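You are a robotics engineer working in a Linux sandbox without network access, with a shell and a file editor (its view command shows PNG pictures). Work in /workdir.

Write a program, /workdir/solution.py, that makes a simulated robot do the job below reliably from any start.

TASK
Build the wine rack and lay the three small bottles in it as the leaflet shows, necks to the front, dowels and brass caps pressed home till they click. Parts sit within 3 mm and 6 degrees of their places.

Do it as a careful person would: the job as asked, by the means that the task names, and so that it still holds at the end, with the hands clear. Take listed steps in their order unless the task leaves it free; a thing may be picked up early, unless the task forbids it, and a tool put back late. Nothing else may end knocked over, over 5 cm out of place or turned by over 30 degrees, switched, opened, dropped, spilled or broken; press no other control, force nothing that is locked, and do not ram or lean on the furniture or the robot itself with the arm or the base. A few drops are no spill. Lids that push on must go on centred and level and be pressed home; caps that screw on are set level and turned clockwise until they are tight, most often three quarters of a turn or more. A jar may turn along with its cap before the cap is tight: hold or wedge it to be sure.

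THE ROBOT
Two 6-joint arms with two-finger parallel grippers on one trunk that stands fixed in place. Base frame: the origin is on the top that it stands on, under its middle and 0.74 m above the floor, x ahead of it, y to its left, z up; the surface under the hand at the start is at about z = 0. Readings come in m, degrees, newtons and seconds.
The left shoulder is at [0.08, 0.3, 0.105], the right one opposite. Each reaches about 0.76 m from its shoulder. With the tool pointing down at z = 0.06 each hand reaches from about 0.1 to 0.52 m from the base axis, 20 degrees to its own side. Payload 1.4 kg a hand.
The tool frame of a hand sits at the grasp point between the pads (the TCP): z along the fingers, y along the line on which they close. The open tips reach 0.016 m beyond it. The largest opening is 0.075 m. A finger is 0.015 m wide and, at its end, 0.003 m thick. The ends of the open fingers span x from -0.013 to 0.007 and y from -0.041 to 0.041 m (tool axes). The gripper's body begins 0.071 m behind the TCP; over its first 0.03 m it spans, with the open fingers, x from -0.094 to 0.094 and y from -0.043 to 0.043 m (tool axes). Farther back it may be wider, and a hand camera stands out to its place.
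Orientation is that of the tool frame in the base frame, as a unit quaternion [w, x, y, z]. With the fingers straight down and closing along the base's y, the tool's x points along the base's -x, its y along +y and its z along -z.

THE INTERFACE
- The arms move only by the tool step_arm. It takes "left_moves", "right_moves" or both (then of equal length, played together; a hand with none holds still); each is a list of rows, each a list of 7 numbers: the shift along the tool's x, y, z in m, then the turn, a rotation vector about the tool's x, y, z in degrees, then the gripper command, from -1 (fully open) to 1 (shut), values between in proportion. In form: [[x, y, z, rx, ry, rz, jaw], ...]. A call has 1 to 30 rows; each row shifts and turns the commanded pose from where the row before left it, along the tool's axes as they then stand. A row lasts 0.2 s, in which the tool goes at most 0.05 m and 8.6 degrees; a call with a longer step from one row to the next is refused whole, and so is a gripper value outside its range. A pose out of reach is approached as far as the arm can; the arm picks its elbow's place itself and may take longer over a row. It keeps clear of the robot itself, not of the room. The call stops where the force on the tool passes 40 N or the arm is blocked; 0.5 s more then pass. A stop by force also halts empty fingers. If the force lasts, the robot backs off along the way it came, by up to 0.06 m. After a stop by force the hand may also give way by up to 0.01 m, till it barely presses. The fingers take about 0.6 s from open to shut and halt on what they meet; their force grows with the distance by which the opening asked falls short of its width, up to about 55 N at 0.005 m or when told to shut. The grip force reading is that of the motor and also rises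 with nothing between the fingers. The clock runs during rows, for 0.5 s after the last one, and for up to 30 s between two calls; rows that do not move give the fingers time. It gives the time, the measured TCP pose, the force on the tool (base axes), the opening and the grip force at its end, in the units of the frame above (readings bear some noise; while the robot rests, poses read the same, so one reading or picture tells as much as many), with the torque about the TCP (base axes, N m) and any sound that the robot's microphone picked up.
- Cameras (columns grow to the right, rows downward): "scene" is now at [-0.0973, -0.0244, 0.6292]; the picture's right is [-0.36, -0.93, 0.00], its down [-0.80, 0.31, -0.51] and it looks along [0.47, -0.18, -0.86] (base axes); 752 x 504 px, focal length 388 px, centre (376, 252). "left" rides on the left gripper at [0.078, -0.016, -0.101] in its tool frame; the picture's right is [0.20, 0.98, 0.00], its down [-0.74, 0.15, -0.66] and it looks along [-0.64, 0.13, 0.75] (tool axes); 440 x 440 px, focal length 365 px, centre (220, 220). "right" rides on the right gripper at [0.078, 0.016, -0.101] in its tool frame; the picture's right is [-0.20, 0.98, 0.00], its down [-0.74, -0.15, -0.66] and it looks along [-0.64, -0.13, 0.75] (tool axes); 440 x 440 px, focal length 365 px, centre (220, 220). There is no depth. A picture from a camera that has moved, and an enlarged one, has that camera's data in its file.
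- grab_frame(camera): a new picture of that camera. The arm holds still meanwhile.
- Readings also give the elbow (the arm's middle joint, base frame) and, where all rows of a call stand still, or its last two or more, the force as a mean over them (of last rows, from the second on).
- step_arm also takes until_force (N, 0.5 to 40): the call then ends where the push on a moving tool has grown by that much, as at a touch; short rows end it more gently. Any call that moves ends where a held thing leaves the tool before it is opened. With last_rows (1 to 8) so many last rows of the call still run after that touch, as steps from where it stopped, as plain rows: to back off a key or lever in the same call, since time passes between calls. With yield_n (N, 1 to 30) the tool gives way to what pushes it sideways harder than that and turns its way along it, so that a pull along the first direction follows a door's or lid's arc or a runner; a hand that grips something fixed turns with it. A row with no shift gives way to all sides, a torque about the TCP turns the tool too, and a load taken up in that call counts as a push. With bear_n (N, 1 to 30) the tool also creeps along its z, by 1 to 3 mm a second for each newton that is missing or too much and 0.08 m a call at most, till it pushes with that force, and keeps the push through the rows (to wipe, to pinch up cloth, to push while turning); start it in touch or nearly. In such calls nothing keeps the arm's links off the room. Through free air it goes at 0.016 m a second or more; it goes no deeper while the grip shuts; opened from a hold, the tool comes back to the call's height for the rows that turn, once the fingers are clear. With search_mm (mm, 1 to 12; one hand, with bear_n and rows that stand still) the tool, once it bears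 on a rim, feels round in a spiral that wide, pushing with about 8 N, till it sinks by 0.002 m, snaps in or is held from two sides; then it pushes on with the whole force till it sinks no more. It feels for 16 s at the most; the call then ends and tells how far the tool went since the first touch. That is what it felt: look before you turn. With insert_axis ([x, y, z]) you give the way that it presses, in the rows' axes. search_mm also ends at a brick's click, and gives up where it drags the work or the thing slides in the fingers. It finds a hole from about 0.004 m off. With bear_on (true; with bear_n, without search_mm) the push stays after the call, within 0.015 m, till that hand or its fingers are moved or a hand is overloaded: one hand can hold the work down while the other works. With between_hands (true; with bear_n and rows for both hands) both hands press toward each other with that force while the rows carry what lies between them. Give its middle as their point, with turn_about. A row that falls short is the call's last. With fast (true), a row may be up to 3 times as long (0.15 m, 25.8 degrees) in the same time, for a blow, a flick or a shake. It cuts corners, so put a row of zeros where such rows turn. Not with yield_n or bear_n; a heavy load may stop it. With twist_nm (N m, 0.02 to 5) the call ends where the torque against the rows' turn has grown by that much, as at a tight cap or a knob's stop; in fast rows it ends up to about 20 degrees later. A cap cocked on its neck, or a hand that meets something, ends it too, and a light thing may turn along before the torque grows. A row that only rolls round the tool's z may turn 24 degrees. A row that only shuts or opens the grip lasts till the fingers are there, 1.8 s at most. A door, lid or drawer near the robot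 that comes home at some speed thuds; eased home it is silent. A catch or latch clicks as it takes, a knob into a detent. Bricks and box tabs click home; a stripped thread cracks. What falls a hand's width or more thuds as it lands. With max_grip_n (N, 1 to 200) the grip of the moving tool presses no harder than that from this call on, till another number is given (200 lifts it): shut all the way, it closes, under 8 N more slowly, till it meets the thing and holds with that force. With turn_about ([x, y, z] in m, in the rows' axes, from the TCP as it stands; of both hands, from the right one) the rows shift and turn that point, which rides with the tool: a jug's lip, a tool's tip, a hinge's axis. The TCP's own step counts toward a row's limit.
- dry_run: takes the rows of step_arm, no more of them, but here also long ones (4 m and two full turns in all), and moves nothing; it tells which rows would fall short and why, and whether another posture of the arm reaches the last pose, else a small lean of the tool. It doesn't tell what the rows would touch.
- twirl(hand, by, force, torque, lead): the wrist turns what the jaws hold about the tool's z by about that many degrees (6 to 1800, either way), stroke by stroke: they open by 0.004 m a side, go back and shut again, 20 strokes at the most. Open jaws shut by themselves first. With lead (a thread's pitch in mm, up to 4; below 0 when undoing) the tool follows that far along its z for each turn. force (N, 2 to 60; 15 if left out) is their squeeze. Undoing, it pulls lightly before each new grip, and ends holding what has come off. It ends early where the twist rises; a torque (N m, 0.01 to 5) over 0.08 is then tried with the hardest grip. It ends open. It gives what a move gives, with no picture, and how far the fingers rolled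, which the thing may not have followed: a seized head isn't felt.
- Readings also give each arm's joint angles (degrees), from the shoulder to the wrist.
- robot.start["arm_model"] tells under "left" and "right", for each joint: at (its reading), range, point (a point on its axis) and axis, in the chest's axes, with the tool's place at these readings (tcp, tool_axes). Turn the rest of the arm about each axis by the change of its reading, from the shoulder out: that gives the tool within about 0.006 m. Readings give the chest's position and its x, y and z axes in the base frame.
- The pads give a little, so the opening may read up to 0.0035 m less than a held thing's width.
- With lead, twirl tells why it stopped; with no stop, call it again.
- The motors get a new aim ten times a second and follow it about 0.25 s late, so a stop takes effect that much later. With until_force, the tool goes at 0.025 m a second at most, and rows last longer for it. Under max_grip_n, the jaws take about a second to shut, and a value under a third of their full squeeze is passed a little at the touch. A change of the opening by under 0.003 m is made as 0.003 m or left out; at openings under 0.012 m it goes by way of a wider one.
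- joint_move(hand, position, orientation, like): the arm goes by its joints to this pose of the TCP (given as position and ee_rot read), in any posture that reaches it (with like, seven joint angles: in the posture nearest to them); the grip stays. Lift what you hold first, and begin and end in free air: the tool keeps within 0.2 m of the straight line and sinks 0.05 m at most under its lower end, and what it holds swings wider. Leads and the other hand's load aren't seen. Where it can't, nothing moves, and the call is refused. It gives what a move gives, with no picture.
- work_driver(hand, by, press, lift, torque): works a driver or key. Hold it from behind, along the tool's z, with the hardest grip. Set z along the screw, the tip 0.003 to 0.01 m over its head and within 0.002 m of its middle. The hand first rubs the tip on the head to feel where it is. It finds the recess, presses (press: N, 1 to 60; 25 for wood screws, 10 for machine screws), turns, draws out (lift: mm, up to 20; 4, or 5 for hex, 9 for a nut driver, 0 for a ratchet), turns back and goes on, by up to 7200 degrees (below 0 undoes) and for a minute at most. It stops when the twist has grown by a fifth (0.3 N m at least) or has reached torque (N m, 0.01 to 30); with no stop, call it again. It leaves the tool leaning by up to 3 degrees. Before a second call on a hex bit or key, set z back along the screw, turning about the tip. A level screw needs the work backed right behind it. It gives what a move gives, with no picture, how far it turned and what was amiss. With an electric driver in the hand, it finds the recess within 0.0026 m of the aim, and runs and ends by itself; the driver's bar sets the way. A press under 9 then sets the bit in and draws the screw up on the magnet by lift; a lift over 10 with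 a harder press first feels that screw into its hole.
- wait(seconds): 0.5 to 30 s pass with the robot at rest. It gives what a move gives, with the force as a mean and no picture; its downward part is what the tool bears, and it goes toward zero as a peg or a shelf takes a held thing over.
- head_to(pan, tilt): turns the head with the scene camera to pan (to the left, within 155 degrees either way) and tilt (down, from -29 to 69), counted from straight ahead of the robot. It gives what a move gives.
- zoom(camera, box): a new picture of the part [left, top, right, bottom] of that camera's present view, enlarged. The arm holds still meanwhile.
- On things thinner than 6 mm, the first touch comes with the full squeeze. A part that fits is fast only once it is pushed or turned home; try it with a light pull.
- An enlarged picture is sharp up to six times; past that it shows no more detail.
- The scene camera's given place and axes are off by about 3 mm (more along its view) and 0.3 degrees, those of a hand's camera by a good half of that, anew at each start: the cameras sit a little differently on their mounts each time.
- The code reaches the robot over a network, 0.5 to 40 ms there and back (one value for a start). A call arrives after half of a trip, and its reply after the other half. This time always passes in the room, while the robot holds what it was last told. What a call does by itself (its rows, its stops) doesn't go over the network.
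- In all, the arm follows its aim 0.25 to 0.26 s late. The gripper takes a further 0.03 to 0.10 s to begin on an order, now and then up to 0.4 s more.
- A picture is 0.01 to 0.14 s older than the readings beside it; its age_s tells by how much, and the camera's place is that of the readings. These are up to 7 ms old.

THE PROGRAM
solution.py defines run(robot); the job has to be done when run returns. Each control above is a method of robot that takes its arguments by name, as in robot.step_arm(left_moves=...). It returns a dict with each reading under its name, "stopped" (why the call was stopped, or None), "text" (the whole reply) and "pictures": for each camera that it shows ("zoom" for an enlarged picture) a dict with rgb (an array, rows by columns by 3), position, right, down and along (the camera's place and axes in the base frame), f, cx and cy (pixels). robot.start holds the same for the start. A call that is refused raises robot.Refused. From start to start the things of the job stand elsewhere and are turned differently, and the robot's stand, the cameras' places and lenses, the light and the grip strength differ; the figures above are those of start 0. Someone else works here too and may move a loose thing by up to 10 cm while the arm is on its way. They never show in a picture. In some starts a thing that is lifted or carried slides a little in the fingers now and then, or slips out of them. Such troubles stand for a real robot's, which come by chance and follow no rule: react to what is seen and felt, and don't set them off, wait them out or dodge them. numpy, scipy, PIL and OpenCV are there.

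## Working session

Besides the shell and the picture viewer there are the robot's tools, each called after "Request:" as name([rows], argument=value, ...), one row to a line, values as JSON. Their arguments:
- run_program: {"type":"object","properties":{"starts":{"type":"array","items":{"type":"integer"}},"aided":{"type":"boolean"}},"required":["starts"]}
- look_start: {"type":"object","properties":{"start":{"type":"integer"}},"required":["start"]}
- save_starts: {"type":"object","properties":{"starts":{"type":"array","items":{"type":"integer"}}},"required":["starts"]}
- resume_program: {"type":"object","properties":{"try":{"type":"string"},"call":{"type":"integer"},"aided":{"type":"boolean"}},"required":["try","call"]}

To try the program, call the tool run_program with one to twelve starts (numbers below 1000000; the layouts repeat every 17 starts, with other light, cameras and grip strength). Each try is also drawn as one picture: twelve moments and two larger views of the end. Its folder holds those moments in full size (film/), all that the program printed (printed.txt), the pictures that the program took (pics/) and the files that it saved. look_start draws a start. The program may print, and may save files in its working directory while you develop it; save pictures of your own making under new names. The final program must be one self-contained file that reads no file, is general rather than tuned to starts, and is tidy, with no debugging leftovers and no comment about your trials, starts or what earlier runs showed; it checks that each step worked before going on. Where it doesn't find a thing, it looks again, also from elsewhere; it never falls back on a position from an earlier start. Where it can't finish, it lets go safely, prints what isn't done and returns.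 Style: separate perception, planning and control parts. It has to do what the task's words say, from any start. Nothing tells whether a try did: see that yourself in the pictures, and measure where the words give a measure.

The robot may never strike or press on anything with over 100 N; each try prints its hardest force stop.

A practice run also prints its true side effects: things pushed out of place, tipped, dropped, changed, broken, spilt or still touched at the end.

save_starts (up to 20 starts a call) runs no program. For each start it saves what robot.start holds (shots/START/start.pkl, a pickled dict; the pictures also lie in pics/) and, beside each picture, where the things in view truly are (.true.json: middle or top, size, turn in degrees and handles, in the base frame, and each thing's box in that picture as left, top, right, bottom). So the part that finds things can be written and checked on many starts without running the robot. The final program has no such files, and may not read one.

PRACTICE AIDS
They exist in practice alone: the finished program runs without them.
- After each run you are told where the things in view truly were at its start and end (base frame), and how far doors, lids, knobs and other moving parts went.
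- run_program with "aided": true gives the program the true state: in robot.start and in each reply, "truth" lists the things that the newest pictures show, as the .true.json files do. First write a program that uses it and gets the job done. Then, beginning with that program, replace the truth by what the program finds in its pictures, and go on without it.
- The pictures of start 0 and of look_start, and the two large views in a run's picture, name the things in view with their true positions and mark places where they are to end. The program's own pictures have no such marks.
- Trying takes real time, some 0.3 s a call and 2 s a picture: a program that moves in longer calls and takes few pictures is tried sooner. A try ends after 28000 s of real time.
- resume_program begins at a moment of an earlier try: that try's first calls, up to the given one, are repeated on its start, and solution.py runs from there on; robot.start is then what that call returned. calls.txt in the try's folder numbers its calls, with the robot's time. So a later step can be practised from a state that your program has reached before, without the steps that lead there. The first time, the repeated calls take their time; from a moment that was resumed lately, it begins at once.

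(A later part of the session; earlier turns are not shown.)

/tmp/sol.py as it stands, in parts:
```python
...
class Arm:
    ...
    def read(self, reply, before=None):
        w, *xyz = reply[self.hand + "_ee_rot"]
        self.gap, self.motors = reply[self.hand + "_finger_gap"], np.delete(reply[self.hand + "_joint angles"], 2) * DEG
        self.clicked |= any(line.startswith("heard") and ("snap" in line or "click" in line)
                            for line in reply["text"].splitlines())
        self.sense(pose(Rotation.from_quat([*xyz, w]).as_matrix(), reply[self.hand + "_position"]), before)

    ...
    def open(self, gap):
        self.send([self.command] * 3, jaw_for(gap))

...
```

Request:
run_program(starts=[665,672,673,674,675,676,677,678,679,680,681,682], aided=true)

```text
start 665: the program ran to its end; ended at 999 s after 725 calls; force stops 0; side effects: none; picture: runs/044_start665/film.png
truly, at the start (base frame, m): limestone plinth middle [0.31, -0.161, 0.008], turned 158.0 degrees; rack post middle [0.263, 0.218, 0.051], turned -90.0 degrees; rack post middle [0.263, 0.156, 0.051], turned -90.0 degrees; rack post middle [0.263, 0.094, 0.051], turned -90.0 degrees; rack post middle [0.265, -0.047, 0.025], turned -10.0 degrees; two bottle back rail middle [0.313, 0.125, 0.019], turned -90.0 degrees; two bottle neck rail middle [0.361, 0.125, 0.025], turned -90.0 degrees; one bottle back rail middle [0.409, 0.125, 0.019], turned -90.0 degrees; one bottle neck rail middle [0.457, 0.125, 0.025], turned -90.0 degrees; small merlot bottle middle [0.375, -0.425, 0.043], turned -90.0 degrees; small chardonnay bottle middle [0.375, -0.345, 0.043], turned -90.0 degrees; beech dowel middle [0.212, 0.218, 0.035], turned -90.0 degrees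; brass post cap middle [0.223, -0.332, 0.02], turned -90.0 degrees; beech dowel middle [0.212, 0.156, 0.035], turned -90.0 degrees; beech dowel middle [0.212, 0.094, 0.035], turned -90.0 degrees; beech dowel middle [0.193, -0.035, 0.006], turned 67.0 degrees
truly, at the end (base frame, m): limestone plinth middle [0.295, -0.148, 0.008], turned -90.0 degrees; rack post middle [0.235, -0.243, 0.078], turned 179.0 degrees; rack post middle [0.356, -0.244, 0.078], turned -150.0 degrees; rack post middle [0.354, -0.054, 0.078], turned -104.0 degrees; rack post middle [0.235, -0.052, 0.078], turned -144.0 degrees; two bottle back rail middle [0.355, -0.149, 0.026], turned -90.0 degrees; two bottle neck rail middle [0.235, -0.148, 0.032], turned -90.0 degrees; one bottle back rail middle [0.355, -0.149, 0.096], turned -90.0 degrees; one bottle neck rail middle [0.235, -0.148, 0.102], turned -90.0 degrees; small merlot bottle middle [0.294, -0.148, 0.12], turned -90.0 degrees; small rose bottle middle [0.295, -0.111, 0.05], turned -91.0 degrees; small chardonnay bottle middle [0.296, -0.185, 0.05], turned -91.0 degrees; brass post cap middle [0.354, -0.054, 0.117], turned 0.0 degrees; brass post cap middle [0.235, -0.052, 0.117], turned 15.0 degrees; brass post cap middle [0.356, -0.244, 0.117], turned -137.0 degrees; brass post cap middle [0.235, -0.243, 0.117], turned -45.0 degrees
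The rack is built and the three bottles lie in it.
done 19 troubles 0 t 999.2 cpu 113 MB 475

start 672: the program ran to its end; ended at 1131 s after 748 calls; force stops 0; side effects: none; picture: runs/044_start672/film.png
truly, at the start (base frame, m): limestone plinth middle [0.261, -0.209, 0.008], turned 13.0 degrees; rack post middle [0.258, 0.169, 0.051], turned -88.0 degrees; rack post middle [0.26, 0.107, 0.051], turned -88.0 degrees; rack post middle [0.253, 0.052, 0.051], turned 87.0 degrees; rack post middle [0.248, -0.004, 0.051], turned 106.0 degrees; two bottle back rail middle [0.311, 0.078, 0.019], turned -88.0 degrees; two bottle neck rail middle [0.359, 0.079, 0.025], turned -88.0 degrees; one bottle back rail middle [0.407, 0.08, 0.019], turned -88.0 degrees; one bottle neck rail middle [0.467, 0.142, 0.025], turned -98.0 degrees; small merlot bottle middle [0.369, -0.476, 0.043], turned -90.0 degrees; small rose bottle middle [0.369, -0.556, 0.043], turned -90.0 degrees; small chardonnay bottle middle [0.37, -0.396, 0.043], turned -90.0 degrees; beech dowel middle [0.207, 0.168, 0.035], turned -88.0 degrees; beech dowel middle [0.209, 0.106, 0.035], turned -88.0 degrees; beech dowel middle [0.211, 0.044, 0.035], turned -88.0 degrees; brass post cap middle [0.218, -0.507, 0.02], turned -90.0 degrees
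truly, at the end (base frame, m): limestone plinth middle [0.293, -0.198, 0.008], turned 90.0 degrees; rack post middle [0.232, -0.293, 0.078], turned -178.0 degrees; rack post middle [0.232, -0.103, 0.078], turned -104.0 degrees; rack post middle [0.354, -0.293, 0.078], turned -3.0 degrees; rack post middle [0.351, -0.103, 0.078], turned 76.0 degrees; two bottle back rail middle [0.353, -0.198, 0.026], turned -89.0 degrees; two bottle neck rail middle [0.232, -0.198, 0.032], turned -90.0 degrees; one bottle back rail middle [0.377, -0.134, 0.076], turned -99.0 degrees; one bottle neck rail middle [0.232, -0.198, 0.102], turned -90.0 degrees; small merlot bottle middle [0.369, -0.476, 0.043], turned -90.0 degrees; small rose bottle middle [0.291, -0.161, 0.05], turned -90.0 degrees; small chardonnay bottle middle [0.294, -0.235, 0.05], turned -90.0 degrees; brass post cap middle [0.221, -0.398, 0.02], turned -61.0 degrees; brass post cap middle [0.218, -0.445, 0.02], turned -90.0 degrees; board of wine bottles middle [0.33, -0.476, 0.021], turned -90.0 degrees; board of rack parts middle [0.334, 0.078, 0.013], turned -88.0 degrees
Trouble: the low back rail slipped out.
Trouble: the top back rail slipped out.
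Trouble: the top neck rail slipped out.
Trouble: there is no way to fit the top back rail.
Trouble: there is no way to fit the top back rail.
Trouble: there is no way to fit the top back rail.
Trouble: there is no way to fit the top back rail.
Trouble: there is no way to fit the top back rail.
Trouble: there is no way to fit the top back rail.
Trouble: there is no way to fit the top back rail.
Trouble: there is no way to fit the top back rail.
Trouble: there is no way to fit the top back rail.
Trouble: there is no way to fit the top back rail.
Not done: a top back rail is not in its place.
Not done: a cap is not in its place.
Not done: a cap is not in its place.
Not done: a cap is not in its place.
Not done: a cap is not in its place.
Not done: a merlot is not in its place.
done 13 troubles 13 t 1131.2 cpu 205 MB 547

start 673: the program ran to its end; ended at 1435 s after 790 calls; force stops 0; side effects: none; picture: runs/044_start673/film.png
truly, at the start (base frame, m): limestone plinth middle [0.253, -0.139, 0.008], turned 97.0 degrees; rack post middle [0.263, 0.218, 0.051], turned -90.0 degrees; rack post middle [0.165, 0.103, 0.042], turned 75.0 degrees; rack post middle [0.263, 0.094, 0.051], turned -90.0 degrees; rack post middle [0.406, -0.05, 0.042], turned 145.0 degrees; two bottle back rail middle [0.313, 0.125, 0.019], turned -90.0 degrees; two bottle neck rail middle [0.361, 0.125, 0.025], turned -90.0 degrees; one bottle back rail middle [0.409, 0.125, 0.019], turned -90.0 degrees; one bottle neck rail middle [0.457, 0.125, 0.025], turned -90.0 degrees; small merlot bottle middle [0.362, -0.422, 0.043], turned -88.0 degrees; small chardonnay bottle middle [0.36, -0.342, 0.043], turned -88.0 degrees; beech dowel middle [0.212, 0.218,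 0.035], turned -90.0 degrees; brass post cap middle [0.207, -0.333, 0.02], turned -88.0 degrees; beech dowel middle [0.212, 0.156, 0.035], turned -90.0 degrees; beech dowel middle [0.212, 0.094, 0.035], turned -90.0 degrees; beech dowel middle [0.192, 0.021, 0.015], turned -178.0 degrees
truly, at the end (base frame, m): limestone plinth middle [0.286, -0.143, 0.008], turned 85.0 degrees; rack post middle [0.263, 0.218, 0.051], turned -90.0 degrees; rack post middle [0.165, 0.103, 0.042], turned 75.0 degrees; rack post middle [0.263, 0.094, 0.051], turned -90.0 degrees; rack post middle [0.412, -0.05, 0.042], turned 143.0 degrees; two bottle back rail middle [0.386, 0.013, 0.029], turned -92.0 degrees; two bottle neck rail middle [0.36, 0.125, 0.025], turned -90.0 degrees; one bottle back rail middle [0.411, 0.125, 0.019], turned -89.0 degrees; one bottle neck rail middle [0.457, 0.125, 0.025], turned -90.0 degrees; small merlot bottle middle [0.362, -0.422, 0.043], turned -88.0 degrees; small rose bottle middle [0.364, -0.502, 0.043], turned -88.0 degrees; small chardonnay bottle middle [0.36, -0.342, 0.043], turned -88.0 degrees; beech dowel middle [0.338, -0.242, 0.028], turned -121.0 degrees; brass post cap middle [0.207, -0.333, 0.02], turned -88.0 degrees; beech dowel middle [0.234, -0.043, 0.028], turned -120.0 degrees; brass post cap middle [0.196, -0.391, 0.02], turned 40.0 degrees
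Trouble: the dowel is not where it was.
Trouble: the dowel is not where it was.
Trouble: the dowel is not where it was.
Trouble: the low back rail slipped out.
Trouble: the low back rail is not where it was.
Trouble: the low back rail is nowhere to be seen.
Trouble: the low back rail is nowhere to be seen.
Trouble: the low back rail is nowhere to be seen.
Trouble: the low back rail is nowhere to be seen.
Trouble: the low back rail is nowhere to be seen.
Trouble: the low back rail is nowhere to be seen.
Trouble: the low back rail is nowhere to be seen.
Trouble: the low back rail is nowhere to be seen.
Not done: a low back rail is not in its place.
Not done: a low neck rail is not in its place.
Not done: a rose is not in its place.
Not done: a chardonnay is not in its place.
Not done: a post is not in its place.
Not done: a post is not in its place.
Not done: a post is not in its place.
Not done: a post is not in its place.
Not done: a top back rail is not in its place.
Not done: a top neck rail is not in its place.
Not done: a cap is not in its place.
Not done: a cap is not in its place.
Not done: a cap is not in its place.
Not done: a cap is not in its place.
Not done: a merlot is not in its place.
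done 4 troubles 13 t 1435.2 cpu 523 MB 640

start 674: the program ran to its end; ended at 1078 s after 759 calls; force stops 0; side effects: none; picture: runs/044_start674/film.png
truly, at the start (base frame, m): limestone plinth middle [0.292, -0.16, 0.008], turned -168.0 degrees; rack post middle [0.176, 0.172, 0.042], turned 124.0 degrees; rack post middle [0.254, 0.136, 0.051], turned 95.0 degrees; rack post middle [0.269, 0.084, 0.051], turned 115.0 degrees; rack post middle [0.241, -0.057, 0.017], turned 0.0 degrees; two bottle back rail middle [0.313, 0.125, 0.019], turned -90.0 degrees; two bottle neck rail middle [0.361, 0.125, 0.025], turned -90.0 degrees; one bottle back rail middle [0.41, 0.07, 0.019], turned -90.0 degrees; one bottle neck rail middle [0.457, 0.125, 0.025], turned -90.0 degrees; small merlot bottle middle [0.375, -0.425, 0.043], turned -90.0 degrees; small chardonnay bottle middle [0.375, -0.345, 0.043], turned -90.0 degrees; beech dowel middle [0.212, 0.218, 0.035], turned -90.0 degrees; brass post cap middle [0.223, -0.332, 0.02], turned -90.0 degrees; beech dowel middle [0.212, 0.156, 0.035], turned -90.0 degrees; beech dowel middle [0.212, 0.094, 0.035], turned -90.0 degrees; beech dowel middle [0.212, 0.032, 0.035], turned -90.0 degrees
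truly, at the end (base frame, m): limestone plinth middle [0.295, -0.149, 0.008], turned -91.0 degrees; rack post middle [0.233, -0.243, 0.078], turned 48.0 degrees; rack post middle [0.354, -0.244, 0.078], turned 35.0 degrees; rack post middle [0.236, -0.053, 0.078], turned 116.0 degrees; rack post middle [0.355, -0.054, 0.078], turned -166.0 degrees; two bottle back rail middle [0.355, -0.149, 0.026], turned -91.0 degrees; two bottle neck rail middle [0.235, -0.147, 0.032], turned -91.0 degrees; one bottle back rail middle [0.355, -0.149, 0.096], turned -91.0 degrees; one bottle neck rail middle [0.234, -0.148, 0.102], turned -91.0 degrees; small merlot bottle middle [0.295, -0.148, 0.12], turned -91.0 degrees; small rose bottle middle [0.294, -0.111, 0.05], turned -91.0 degrees; small chardonnay bottle middle [0.295, -0.185, 0.05], turned -91.0 degrees; brass post cap middle [0.355, -0.054, 0.117], turned -15.0 degrees; brass post cap middle [0.236, -0.053, 0.117], turned -52.0 degrees; brass post cap middle [0.354, -0.244, 0.117], turned -45.0 degrees; brass post cap middle [0.233, -0.243, 0.117], turned 150.0 degrees
Trouble: the low back rail slipped out.
Trouble: the top back rail slipped out.
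Trouble: the top back rail slipped out.
The rack is built and the three bottles lie in it.
done 19 troubles 3 t 1077.6 cpu 154 MB 448

start 675: the program ran to its end; ended at 1125 s after 777 calls; force stops 0; side effects: none; picture: runs/044_start675/film.png
truly, at the start (base frame, m): limestone plinth middle [0.279, -0.15, 0.008], turned -27.0 degrees; rack post middle [0.213, 0.218, 0.051], turned -90.0 degrees; rack post middle [0.195, 0.139, 0.051], turned -104.0 degrees; rack post middle [0.213, 0.094, 0.051], turned -90.0 degrees; rack post middle [0.213, 0.032, 0.051], turned -90.0 degrees; two bottle back rail middle [0.263, 0.125, 0.019], turned -90.0 degrees; two bottle neck rail middle [0.311, 0.125, 0.025], turned -90.0 degrees; one bottle back rail middle [0.359, 0.125, 0.019], turned -90.0 degrees; one bottle neck rail middle [0.409, 0.188, 0.025], turned 92.0 degrees; small merlot bottle middle [0.307, -0.421, 0.043], turned -88.0 degrees; small rose bottle middle [0.31, -0.501, 0.043], turned -88.0 degrees; small chardonnay bottle middle [0.305, -0.341, 0.043], turned -88.0 degrees; beech dowel middle [0.162, 0.218, 0.035], turned -90.0 degrees; beech dowel middle [0.09, 0.148, 0.006], turned 168.0 degrees; beech dowel middle [0.162, 0.094, 0.035], turned -90.0 degrees; brass post cap middle [0.137, -0.446, 0.02], turned 133.0 degrees
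truly, at the end (base frame, m): limestone plinth middle [0.236, -0.15, 0.008], turned 91.0 degrees; rack post middle [0.177, -0.246, 0.078], turned 170.0 degrees; rack post middle [0.299, -0.244, 0.078], turned -134.0 degrees; rack post middle [0.173, -0.056, 0.078], turned -120.0 degrees; rack post middle [0.292, -0.053, 0.078], turned -105.0 degrees; two bottle back rail middle [0.296, -0.149, 0.026], turned -89.0 degrees; two bottle neck rail middle [0.175, -0.151, 0.032], turned -89.0 degrees; one bottle back rail middle [0.295, -0.149, 0.096], turned -88.0 degrees; one bottle neck rail middle [0.175, -0.151, 0.102], turned 91.0 degrees; small merlot bottle middle [0.236, -0.15, 0.12], turned -89.0 degrees; small rose bottle middle [0.235, -0.113, 0.05], turned -89.0 degrees; small chardonnay bottle middle [0.237, -0.187, 0.05], turned -89.0 degrees; brass post cap middle [0.292, -0.053, 0.117], turned 17.0 degrees; brass post cap middle [0.173, -0.056, 0.117], turned 111.0 degrees; brass post cap middle [0.299, -0.244, 0.117], turned -107.0 degrees; brass post cap middle [0.177, -0.246, 0.117], turned -13.0 degrees
Trouble: stopped in row 8 (left hand): the held thing left the tool; the commanded pose is now the measured one.
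Trouble: the top neck rail slipped out.
Trouble: the top neck rail slipped out.
The rack is built and the three bottles lie in it.
done 19 troubles 3 t 1125.4 cpu 174 MB 624

start 676: the program ran to its end; ended at 1068 s after 748 calls; force stops 0; side effects: none; picture: runs/044_start676/film.png
truly, at the start (base frame, m): limestone plinth middle [0.295, -0.149, 0.008], turned 163.0 degrees; rack post middle [0.263, 0.218, 0.051], turned -90.0 degrees; rack post middle [0.263, 0.156, 0.051], turned -90.0 degrees; rack post middle [0.25, 0.098, 0.051], turned 153.0 degrees; rack post middle [0.255, 0.002, 0.051], turned 43.0 degrees; two bottle back rail middle [0.313, 0.125, 0.019], turned -90.0 degrees; two bottle neck rail middle [0.361, 0.125, 0.025], turned -90.0 degrees; one bottle back rail middle [0.409, 0.125, 0.019], turned -90.0 degrees; one bottle neck rail middle [0.457, 0.125, 0.025], turned -90.0 degrees; small merlot bottle middle [0.375, -0.425, 0.043], turned -90.0 degrees; small rose bottle middle [0.375, -0.505, 0.043], turned -90.0 degrees; small chardonnay bottle middle [0.375, -0.345, 0.043], turned -90.0 degrees; beech dowel middle [0.232, 0.232, 0.015], turned 5.0 degrees; brass post cap middle [0.204, -0.336, 0.02], turned -71.0 degrees; beech dowel middle [0.212, 0.156, 0.035], turned -90.0 degrees; beech dowel middle [0.212, 0.094, 0.035], turned -90.0 degrees
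truly, at the end (base frame, m): limestone plinth middle [0.295, -0.15, 0.008], turned -90.0 degrees; rack post middle [0.235, -0.246, 0.078], turned -180.0 degrees; rack post middle [0.354, -0.246, 0.078], turned -180.0 degrees; rack post middle [0.234, -0.055, 0.078], turned 153.0 degrees; rack post middle [0.354, -0.055, 0.078], turned 28.0 degrees; two bottle back rail middle [0.354, -0.15, 0.026], turned -90.0 degrees; two bottle neck rail middle [0.235, -0.15, 0.032], turned -90.0 degrees; one bottle back rail middle [0.354, -0.15, 0.096], turned -90.0 degrees; one bottle neck rail middle [0.234, -0.151, 0.102], turned -90.0 degrees; small merlot bottle middle [0.294, -0.15, 0.12], turned -90.0 degrees; small rose bottle middle [0.295, -0.113, 0.05], turned -90.0 degrees; small chardonnay bottle middle [0.295, -0.187, 0.05], turned -90.0 degrees; brass post cap middle [0.354, -0.055, 0.117], turned 34.0 degrees; brass post cap middle [0.234, -0.055, 0.117], turned 29.0 degrees; brass post cap middle [0.354, -0.246, 0.117], turned -30.0 degrees; brass post cap middle [0.235, -0.246, 0.117], turned 45.0 degrees
Trouble: the low back rail slipped out.
Trouble: the top back rail slipped out.
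The rack is built and the three bottles lie in it.
done 19 troubles 2 t 1068.5 cpu 146 MB 472

start 677: the program ran to its end; ended at 1321 s after 929 calls; force stops 0; side effects: none; picture: runs/044_start677/film.png
truly, at the start (base frame, m): limestone plinth middle [0.212, -0.144, 0.008], turned 7.0 degrees; rack post middle [0.263, 0.218, 0.051], turned -90.0 degrees; rack post middle [0.261, 0.18, 0.051], turned -98.0 degrees; rack post middle [0.263, 0.094, 0.051], turned -90.0 degrees; rack post middle [0.193, -0.051, 0.019], turned -173.0 degrees; two bottle back rail middle [0.313, 0.125, 0.019], turned -90.0 degrees; two bottle neck rail middle [0.361, 0.125, 0.025], turned -90.0 degrees; one bottle back rail middle [0.409, 0.125, 0.019], turned -90.0 degrees; one bottle neck rail middle [0.457, 0.125, 0.025], turned -90.0 degrees; small merlot bottle middle [0.375, -0.425, 0.043], turned -90.0 degrees; small chardonnay bottle middle [0.375, -0.345, 0.043], turned -90.0 degrees; beech dowel middle [0.212, 0.218, 0.035], turned -90.0 degrees; brass post cap middle [0.223, -0.332, 0.02], turned -90.0 degrees; beech dowel middle [0.18, 0.14, 0.006], turned 176.0 degrees; beech dowel middle [0.212, 0.094, 0.035], turned -90.0 degrees; beech dowel middle [0.212, 0.032, 0.035], turned -90.0 degrees
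truly, at the end (base frame, m): limestone plinth middle [0.295, -0.15, 0.008], turned 90.0 degrees; rack post middle [0.234, -0.246, 0.078], turned -165.0 degrees; rack post middle [0.356, -0.245, 0.078], turned 157.0 degrees; rack post middle [0.235, -0.055, 0.078], turned -91.0 degrees; rack post middle [0.354, -0.056, 0.078], turned 35.0 degrees; two bottle back rail middle [0.355, -0.151, 0.026], turned -90.0 degrees; two bottle neck rail middle [0.234, -0.15, 0.032], turned -90.0 degrees; one bottle back rail middle [0.355, -0.151, 0.096], turned -89.0 degrees; one bottle neck rail middle [0.235, -0.15, 0.102], turned -90.0 degrees; small merlot bottle middle [0.295, -0.15, 0.12], turned -90.0 degrees; small rose bottle middle [0.295, -0.113, 0.05], turned -90.0 degrees; small chardonnay bottle middle [0.295, -0.187, 0.05], turned -90.0 degrees; brass post cap middle [0.354, -0.056, 0.117], turned 1.0 degrees; brass post cap middle [0.235, -0.055, 0.117], turned 30.0 degrees; brass post cap middle [0.356, -0.245, 0.117], turned -30.0 degrees; brass post cap middle [0.234, -0.246, 0.117], turned -59.0 degrees
Trouble: the low neck rail slipped out.
Trouble: the top neck rail slipped out.
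Trouble: the top neck rail slipped out.
The rack is built and the three bottles lie in it.
done 19 troubles 3 t 1321.1 cpu 182 MB 562

start 678: the program ran to its end; ended at 1047 s after 708 calls; force stops 0; side effects: none; picture: runs/044_start678/film.png
truly, at the start (base frame, m): limestone plinth middle [0.365, -0.157, 0.008], turned 102.0 degrees; rack post middle [0.268, 0.199, 0.051], turned 33.0 degrees; rack post middle [0.263, 0.156, 0.051], turned -90.0 degrees; rack post middle [0.175, 0.084, 0.042], turned -72.0 degrees; rack post middle [0.245, 0.045, 0.051], turned -53.0 degrees; two bottle back rail middle [0.313, 0.125, 0.019], turned -90.0 degrees; two bottle neck rail middle [0.361, 0.125, 0.025], turned -90.0 degrees; one bottle back rail middle [0.409, 0.125, 0.019], turned -90.0 degrees; one bottle neck rail middle [0.457, 0.125, 0.025], turned -90.0 degrees; small merlot bottle middle [0.375, -0.425, 0.043], turned -90.0 degrees; small chardonnay bottle middle [0.375, -0.345, 0.043], turned -90.0 degrees; beech dowel middle [0.212, 0.218, 0.035], turned -90.0 degrees; brass post cap middle [0.223, -0.332, 0.02], turned -90.0 degrees; beech dowel middle [0.212, 0.156, 0.035], turned -90.0 degrees; beech dowel middle [0.212, 0.094, 0.035], turned -90.0 degrees; beech dowel middle [0.239, -0.027, 0.006], turned 126.0 degrees
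truly, at the end (base frame, m): limestone plinth middle [0.291, -0.149, 0.008], turned 92.0 degrees; rack post middle [0.235, -0.246, 0.078], turned -42.0 degrees; rack post middle [0.229, -0.056, 0.078], turned -105.0 degrees; rack post middle [0.354, -0.242, 0.078], turned -131.0 degrees; rack post middle [0.348, -0.052, 0.078], turned -84.0 degrees; two bottle back rail middle [0.351, -0.147, 0.026], turned -88.0 degrees; two bottle neck rail middle [0.231, -0.151, 0.032], turned -88.0 degrees; one bottle back rail middle [0.351, -0.146, 0.096], turned -88.0 degrees; one bottle neck rail middle [0.232, -0.15, 0.102], turned -88.0 degrees; small merlot bottle middle [0.29, -0.148, 0.12], turned -88.0 degrees; small rose bottle middle [0.29, -0.112, 0.05], turned -88.0 degrees; small chardonnay bottle middle [0.293, -0.186, 0.05], turned -88.0 degrees; brass post cap middle [0.348, -0.052, 0.117], turned -15.0 degrees; brass post cap middle [0.354, -0.242, 0.117], turned -14.0 degrees; brass post cap middle [0.229, -0.056, 0.117], turned 15.0 degrees; brass post cap middle [0.235, -0.246, 0.117], turned 153.0 degrees
Trouble: the top back rail slipped out.
Trouble: the top back rail slipped out.
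The rack is built and the three bottles lie in it.
done 19 troubles 2 t 1046.9 cpu 153 MB 511

start 679: the program ran to its end; ended at 968 s after 679 calls; force stops 0; side effects: none; picture: runs/044_start679/film.png
truly, at the start (base frame, m): limestone plinth middle [0.218, -0.129, 0.008], turned 171.0 degrees; rack post middle [0.263, 0.189, 0.051], turned 73.0 degrees; rack post middle [0.177, 0.14, 0.042], turned 111.0 degrees; rack post middle [0.176, 0.093, 0.042], turned 36.0 degrees; rack post middle [0.263, 0.032, 0.051], turned -90.0 degrees; two bottle back rail middle [0.313, 0.125, 0.019], turned -90.0 degrees; two bottle neck rail middle [0.361, 0.125, 0.025], turned -90.0 degrees; one bottle back rail middle [0.409, 0.125, 0.019], turned -90.0 degrees; one bottle neck rail middle [0.457, 0.125, 0.025], turned -90.0 degrees; small merlot bottle middle [0.375, -0.425, 0.043], turned -90.0 degrees; small chardonnay bottle middle [0.375, -0.345, 0.043], turned -90.0 degrees; beech dowel middle [0.212, 0.218, 0.035], turned -90.0 degrees; brass post cap middle [0.223, -0.332, 0.02], turned -90.0 degrees; beech dowel middle [0.212, 0.156, 0.035], turned -90.0 degrees; beech dowel middle [0.212, 0.094, 0.035], turned -90.0 degrees; beech dowel middle [0.224, 0.007, 0.015], turned 63.0 degrees
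truly, at the end (base frame, m): limestone plinth middle [0.295, -0.149, 0.008], turned -91.0 degrees; rack post middle [0.232, -0.242, 0.078], turned -2.0 degrees; rack post middle [0.354, -0.245, 0.078], turned 36.0 degrees; rack post middle [0.238, -0.052, 0.078], turned 20.0 degrees; rack post middle [0.355, -0.055, 0.078], turned -105.0 degrees; two bottle back rail middle [0.354, -0.15, 0.026], turned -91.0 degrees; two bottle neck rail middle [0.235, -0.147, 0.032], turned -92.0 degrees; one bottle back rail middle [0.355, -0.15, 0.096], turned -90.0 degrees; one bottle neck rail middle [0.235, -0.147, 0.102], turned -92.0 degrees; small merlot bottle middle [0.294, -0.148, 0.12], turned -91.0 degrees; small rose bottle middle [0.296, -0.111, 0.05], turned -92.0 degrees; small chardonnay bottle middle [0.293, -0.185, 0.05], turned -92.0 degrees; brass post cap middle [0.355, -0.055, 0.117], turned 0.0 degrees; brass post cap middle [0.238, -0.052, 0.117], turned 15.0 degrees; brass post cap middle [0.354, -0.245, 0.117], turned 164.0 degrees; brass post cap middle [0.232, -0.242, 0.117], turned 75.0 degrees
Trouble: the cap is not where it was.
The rack is built and the three bottles lie in it.
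done 19 troubles 1 t 968.0 cpu 114 MB 521

start 680: the program ran to its end; ended at 1029 s after 720 calls; force stops 0; side effects: none; picture: runs/044_start680/film.png
truly, at the start (base frame, m): limestone plinth middle [0.203, -0.131, 0.008], turned -17.0 degrees; rack post middle [0.263, 0.218, 0.051], turned -90.0 degrees; rack post middle [0.263, 0.156, 0.051], turned -90.0 degrees; rack post middle [0.263, 0.094, 0.051], turned -90.0 degrees; rack post middle [0.371, -0.019, 0.042], turned 98.0 degrees; two bottle back rail middle [0.313, 0.125, 0.019], turned -90.0 degrees; two bottle neck rail middle [0.361, 0.125, 0.025], turned -90.0 degrees; one bottle back rail middle [0.409, 0.125, 0.019], turned -90.0 degrees; one bottle neck rail middle [0.457, 0.125, 0.025], turned -90.0 degrees; small merlot bottle middle [0.375, -0.425, 0.043], turned -90.0 degrees; small chardonnay bottle middle [0.375, -0.345, 0.043], turned -90.0 degrees; beech dowel middle [0.212, 0.218, 0.035], turned -90.0 degrees; brass post cap middle [0.206, -0.335, 0.02], turned -15.0 degrees; beech dowel middle [0.212, 0.156, 0.035], turned -90.0 degrees; beech dowel middle [0.212, 0.094, 0.035], turned -90.0 degrees; beech dowel middle [0.212, 0.032, 0.035], turned -90.0 degrees
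truly, at the end (base frame, m): limestone plinth middle [0.295, -0.15, 0.008], turned 89.0 degrees; rack post middle [0.233, -0.244, 0.078], turned 179.0 degrees; rack post middle [0.354, -0.246, 0.078], turned -150.0 degrees; rack post middle [0.355, -0.055, 0.078], turned -105.0 degrees; rack post middle [0.238, -0.054, 0.078], turned 144.0 degrees; two bottle back rail middle [0.355, -0.151, 0.026], turned -90.0 degrees; two bottle neck rail middle [0.235, -0.149, 0.032], turned -91.0 degrees; one bottle back rail middle [0.355, -0.151, 0.096], turned -90.0 degrees; one bottle neck rail middle [0.236, -0.149, 0.102], turned -91.0 degrees; small merlot bottle middle [0.296, -0.15, 0.12], turned -91.0 degrees; small rose bottle middle [0.297, -0.113, 0.05], turned -91.0 degrees; small chardonnay bottle middle [0.293, -0.187, 0.05], turned -91.0 degrees; brass post cap middle [0.355, -0.055, 0.117], turned 75.0 degrees; brass post cap middle [0.238, -0.054, 0.117], turned 30.0 degrees; brass post cap middle [0.354, -0.246, 0.117], turned -29.0 degrees; brass post cap middle [0.233, -0.244, 0.117], turned 15.0 degrees
Trouble: the low back rail slipped out.
The rack is built and the three bottles lie in it.
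done 19 troubles 1 t 1028.5 cpu 124 MB 498

start 681: the program ran to its end; ended at 1496 s after 953 calls; force stops 0; side effects: none; picture: runs/044_start681/film.png
truly, at the start (base frame, m): limestone plinth middle [0.355, -0.158, 0.008], turned -170.0 degrees; rack post middle [0.263, 0.218, 0.051], turned -90.0 degrees; rack post middle [0.248, 0.165, 0.051], turned 100.0 degrees; rack post middle [0.252, 0.113, 0.051], turned 44.0 degrees; rack post middle [0.188, -0.043, 0.042], turned 64.0 degrees; two bottle back rail middle [0.313, 0.125, 0.019], turned -90.0 degrees; two bottle neck rail middle [0.366, 0.114, 0.025], turned -91.0 degrees; one bottle back rail middle [0.409, 0.125, 0.019], turned -90.0 degrees; one bottle neck rail middle [0.474, 0.233, 0.025], turned 97.0 degrees; small merlot bottle middle [0.375, -0.425, 0.043], turned -90.0 degrees; small chardonnay bottle middle [0.375, -0.345, 0.043], turned -90.0 degrees; beech dowel middle [0.212, 0.218, 0.035], turned -90.0 degrees; brass post cap middle [0.223, -0.332, 0.02], turned -90.0 degrees; beech dowel middle [0.212, 0.156, 0.035], turned -90.0 degrees; beech dowel middle [0.212, 0.094, 0.035], turned -90.0 degrees; beech dowel middle [0.194, 0.011, 0.015], turned 22.0 degrees
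truly, at the end (base frame, m): limestone plinth middle [0.295, -0.15, 0.008], turned -91.0 degrees; rack post middle [0.233, -0.244, 0.078], turned 180.0 degrees; rack post middle [0.356, -0.246, 0.078], turned 26.0 degrees; rack post middle [0.236, -0.054, 0.078], turned 29.0 degrees; rack post middle [0.354, -0.055, 0.078], turned 49.0 degrees; two bottle back rail middle [0.355, -0.15, 0.026], turned 90.0 degrees; two bottle neck rail middle [0.235, -0.149, 0.032], turned -91.0 degrees; one bottle back rail middle [0.355, -0.15, 0.096], turned -90.0 degrees; one bottle neck rail middle [0.235, -0.149, 0.102], turned 89.0 degrees; small merlot bottle middle [0.294, -0.149, 0.12], turned -90.0 degrees; small rose bottle middle [0.296, -0.113, 0.05], turned -91.0 degrees; small chardonnay bottle middle [0.296, -0.187, 0.05], turned -91.0 degrees; brass post cap middle [0.354, -0.055, 0.117], turned 0.0 degrees; brass post cap middle [0.236, -0.054, 0.117], turned 30.0 degrees; brass post cap middle [0.356, -0.246, 0.117], turned -30.0 degrees; brass post cap middle [0.233, -0.244, 0.117], turned 45.0 degrees
Trouble: the dowel cannot be set down as it is held.
Trouble: the low back rail slipped out.
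Trouble: the low back rail is not where it was.
Trouble: the low back rail is not where it was.
Trouble: the low back rail is not where it was.
Trouble: the low back rail is not where it was.
Trouble: the top back rail slipped out.
Trouble: the top neck rail slipped out.
The rack is built and the three bottles lie in it.
done 19 troubles 8 t 1495.6 cpu 286 MB 493

start 682: the program ran to its end; ended at 1163 s after 788 calls; force stops 0; side effects: none; picture: runs/044_start682/film.png
truly, at the start (base frame, m): limestone plinth middle [0.31, -0.161, 0.008], turned 158.0 degrees; rack post middle [0.263, 0.218, 0.051], turned -90.0 degrees; rack post middle [0.263, 0.156, 0.051], turned -90.0 degrees; rack post middle [0.263, 0.094, 0.051], turned -90.0 degrees; rack post middle [0.265, -0.047, 0.025], turned -10.0 degrees; two bottle back rail middle [0.313, 0.125, 0.019], turned -90.0 degrees; two bottle neck rail middle [0.361, 0.125, 0.025], turned -90.0 degrees; one bottle back rail middle [0.409, 0.125, 0.019], turned -90.0 degrees; one bottle neck rail middle [0.457, 0.125, 0.025], turned -90.0 degrees; small merlot bottle middle [0.375, -0.425, 0.043], turned -90.0 degrees; small chardonnay bottle middle [0.375, -0.345, 0.043], turned -90.0 degrees; beech dowel middle [0.212, 0.218, 0.035], turned -90.0 degrees; brass post cap middle [0.223, -0.332, 0.02], turned -90.0 degrees; beech dowel middle [0.212, 0.156, 0.035], turned -90.0 degrees; beech dowel middle [0.212, 0.094, 0.035], turned -90.0 degrees; beech dowel middle [0.193, -0.035, 0.006], turned 67.0 degrees
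truly, at the end (base frame, m): limestone plinth middle [0.296, -0.149, 0.008], turned -91.0 degrees; rack post middle [0.235, -0.243, 0.078], turned -179.0 degrees; rack post middle [0.355, -0.246, 0.078], turned -106.0 degrees; rack post middle [0.356, -0.055, 0.078], turned -105.0 degrees; rack post middle [0.237, -0.053, 0.078], turned -143.0 degrees; two bottle back rail middle [0.355, -0.15, 0.026], turned -91.0 degrees; two bottle neck rail middle [0.236, -0.148, 0.032], turned -91.0 degrees; one bottle back rail middle [0.355, -0.15, 0.096], turned -90.0 degrees; one bottle neck rail middle [0.236, -0.148, 0.102], turned -91.0 degrees; small merlot bottle middle [0.296, -0.149, 0.12], turned -91.0 degrees; small rose bottle middle [0.297, -0.112, 0.05], turned -91.0 degrees; small chardonnay bottle middle [0.296, -0.186, 0.05], turned -91.0 degrees; brass post cap middle [0.356, -0.055, 0.117], turned -15.0 degrees; brass post cap middle [0.237, -0.053, 0.117], turned 15.0 degrees; brass post cap middle [0.355, -0.245, 0.117], turned -137.0 degrees; brass post cap middle [0.235, -0.243, 0.117], turned 15.0 degrees
Trouble: the low back rail slipped out.
Trouble: the top back rail slipped out.
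Trouble: the top back rail slipped out.
The rack is built and the three bottles lie in it.
done 19 troubles 3 t 1162.7 cpu 174 MB 529
```

```bash
cd /workdir; grep -A22 "DROP " runs/044_start673/dev.txt | cut -c1-230; echo; grep -A14 "DROP top_back" runs/044_start672/dev.txt | cut -c1-200; python - <<'EOF'
import glob,cv2,numpy as np,re
out=[]
for s,pat in ((673,'DROP'),(672,'DROP top_back'),(681,'DROP low')):
    L=open(f'/workdir/runs/044_start{s}/dev.txt').read().splitlines()
    i=next(k for k,l in enumerate(L) if pat in l)
    ns=[int(l.split()[0]) for l in L[i:] if 'look scene f1000' in l]
    n=ns[-1] if s!=681 else ns[1]
    im=cv2.imread(f'/workdir/runs/044_start{s}/v{n:03d}.jpg'); h,w=im.shape[:2]; print(s,n,im.shape)
    out.append(cv2.resize(im[int(h*.1):int(h*.1)+420, int(w*.25):int(w*.25)+840],None,fx=1.15,fy=1.15))
cv2.imwrite('/workdir/pics/m.png',np.vstack(out))
EOF
```

```text
412 603s     DROP low_back[314 123  62] at [369.2 -50.7  89.7]
413 606s     **  the low back rail slipped out
413 606s  free_hands
415 609s   == advance 4 cpu 119 low_neck [ 4.6 -1.7 -0.1]
415 609s   survey
433 620s    look scene f1000 n22 cpu0.9 top_back 0.54|post0 0.55
434 649s    survey: lost ['low back rail'] low_neck [ 4.4 -1.5 -0.1]
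434 649s   tour
437 653s    look right f364 n10 cpu0.2 top_back 0.31
440 661s    look right f364 n9 cpu0.1 top_back 0.35
443 670s    look right f364 n10 cpu0.1 
446 676s    look right f364 n6 cpu0.1 
451 686s    look left f364 n12 cpu0.1 top_back 0.59|post0 0.15
451 686s    refute post0[409 -51  41]
454 692s    look left f364 n12 cpu0.3 parts_board 0.56|top_back 0.55|post0 0.04
454 692s    refute post0[450 -90  12]
454 692s    tour: left off [-0.  -0.4 -0.4 -0.   0.5  0.4] cam [-0.2  0.1  1.9] right off [ 0.3  0.4 -0.2 -2.2  0.4  1. ] cam [-2.6  1.8 -0.2]
454 692s   inspect low_back[ 192 -590   19]
460 705s     look right f364 n5 cpu0.2 bottle_board 0.93|low_back 0.06|cap3 0.90
460 705s     ~~ refit low_back loose 0.06 [0. 0. 0.] [0. 0. 0.]
460 705s     refute low_back[ 192 -590   19]
460 705s     **  the low back rail is not where it was
460 705s  free_hands

427 604s     DROP top_back[411  82  55] at [ 370.7 -174.1  157.3]
428 608s     !! heard: thud
428 608s     **  the top back rail slipped out
428 608s  free_hands
430 610s   == advance 12 cpu 97 plinth [ 5.2  3.6 -0. ] post1 [ 5.4  3.1 -1. ] post0 [ 5.7  3.1 -1. ] post2 [ 5.9  3.9 -0.6] post3 [ 5.5  4.3 -1.1] low_back [5.3 4.1 0.1] low_neck [ 5.9  3.1 -0.4] top
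430 610s   survey
442 621s    look scene f1000 n18 cpu1.1 
443 641s    survey: lost [] plinth [ 5.1  3.7 -0. ] post1 [ 5.4  3.2 -1.1] post0 [ 5.6  3.2 -0.8] post2 [ 5.7  3.9 -0.6] post3 [ 5.4  4.3 -1.1] low_back [5.1 4.2 0.1] low_neck [ 5.8  3.3 -0.4] top_bac
443 641s   inspect top_back[ 383 -131   74]
447 647s     look left f364 n10 cpu0.3 
452 657s     look right f364 n8 cpu0.1 
453 657s     look scene f2021 n8 cpu0.1 
453 657s    inspect: top_back[ 382 -130   75] err [ 5.3  3.6 -0.6]
453 657s    grip top_neck[473 147  25] hold(left lean 29 x -24 z 19 slack 9 cost 1.3 head -97 roll 0)
459 674s      look left f364 n11 cpu0.2 parts_board 0.49
673 765 (1236, 2295, 3)
672 732 (1119, 2232, 3)
681 285 (1094, 2148, 3)
```

View /workdir/pics/m.png

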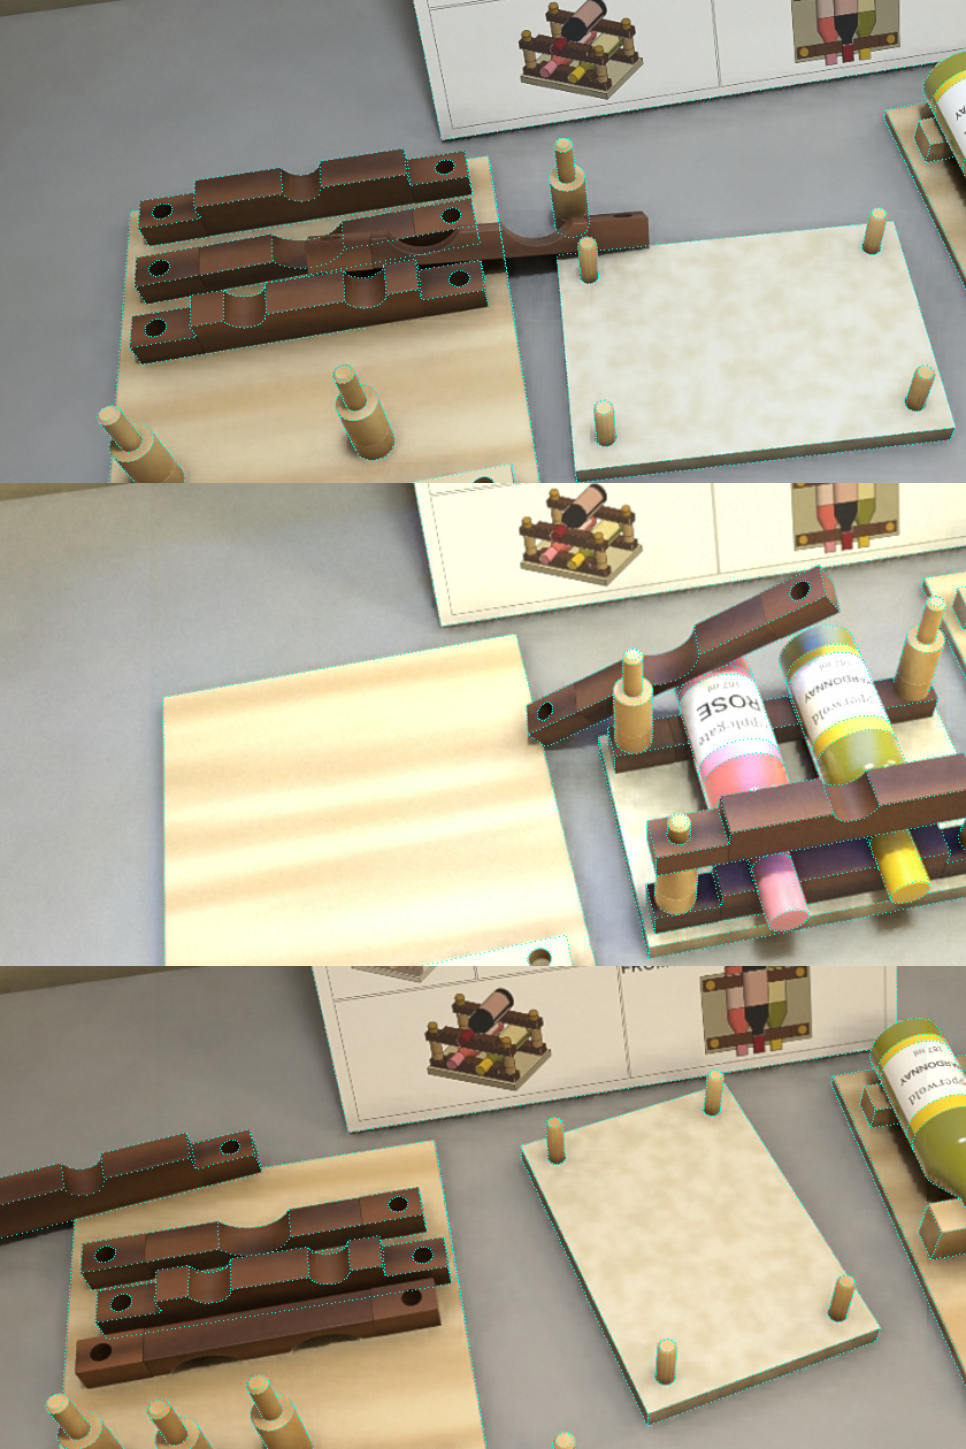

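```bash
cd /workdir && ls && ls src dev runs | head -150 && wc -l src/* && cat dev/mk.sh
```

```text
__pycache__
dev
layouts.txt
mont.py
pics
runs
shots
solution.py
src
src_bak10
src_bak11
src_bak12
src_bak13
src_bak14
src_bak15
src_bak16
src_bak17
src_bak18
src_bak19
src_bak6
src_bak7
src_bak8
src_bak9
start0
dev:
E5.npy
a4.py
base.py
bench016_start10.pkl
bench016_start3.pkl
bench016_start6.pkl
bench016_start7.pkl
bench022_start119.pkl
bench022_start120.pkl
bench022_start121.pkl
bench022_start123.pkl
bench022_start127.pkl
bench022_start129.pkl
bench022_start130.pkl
bench022_start131.pkl
bench022_start132.pkl
bench022_start134.pkl
bench022_start135.pkl
bench17.pkl
bench18.pkl
bench19.pkl
bench20.pkl
bench21.pkl
bench22.pkl
bench23.pkl
bench24.pkl
bench25.pkl
bench26.pkl
bench27.pkl
bench28.pkl
bench29.pkl
bench30.pkl
bench31.pkl
bench32.pkl
bench33.pkl
bo.py
c1.py
c2.py
c3.py
c4.py
cal_006_start0.pkl
cal_006_start17.pkl
calls.py
col.py
d1.py
d1.sh
e.py
e1.py
e10.py
e11.py
e12.py
e13.py
e14.py
e15.py
e16.py
e2.py
e3.py
e4.py
e5.py
ed.py
ev.sh
f1.pkl
f1.py
f2.py
f3.py
f4.py
f5.py
f6.py
f7.py
f8.py
fin.py
final042.py
final043.py
g1.py
g2.py
g3.py
g4.py
g5.py
g6.py
g7.py
g8.py
g9.py
hooks.py
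i1.py
j1.py
j2.py
j3.py
j4.py
k1.py
kin.py
kin0.py
lagdata.pkl
lib.py
lib0.py
logger.py
m1.py
m2.py
m42.py
meas.py
mk.sh
nat.py
p1.py
p2.py
parts.py
pf.py
plot.py
ps.py
q1.py
q2.py
q3.py
q4.py
q5.py
q5b.py
q6.py
q7.py
q8.py
replay.py
rl.py
rs.py
rs2.py
s1.py
shapes.py
st.py
sv.py
t1.py
t2.py
t3.py
t4.py
t5.py
th.py
th2.py
tr.sh
view.py
w1.py
w2.py
w3.py
w4.py
w5.py
why.py
why2.py
why3.py
wrap.py
ws.py
x.py
x1.py
x2.py
x3.py
x4.py
x_dry.py
   287 src/10_geometry.py
   185 src/20_models.py
   170 src/30_pictures.py
   252 src/40_belief.py
   153 src/50_search.py
   377 src/55_bench.py
    54 src/57_eyes.py
   463 src/60_plan.py
   248 src/70_arm.py
   363 src/80_skills.py
   258 src/90_job.py
  2810 total
#!/bin/bash
# mk.sh 'dict(stop=4)' builds the dev solution; mk.sh final builds the clean one
cd /workdir
if [ "$1" = final ]; then cat src/[1-9]*.py > solution.py; else (cat src/[1-9]*.py dev/hooks.py; echo "CFG = ${1:-dict()}") > solution.py; fi
python -m py_compile solution.py && echo built
```

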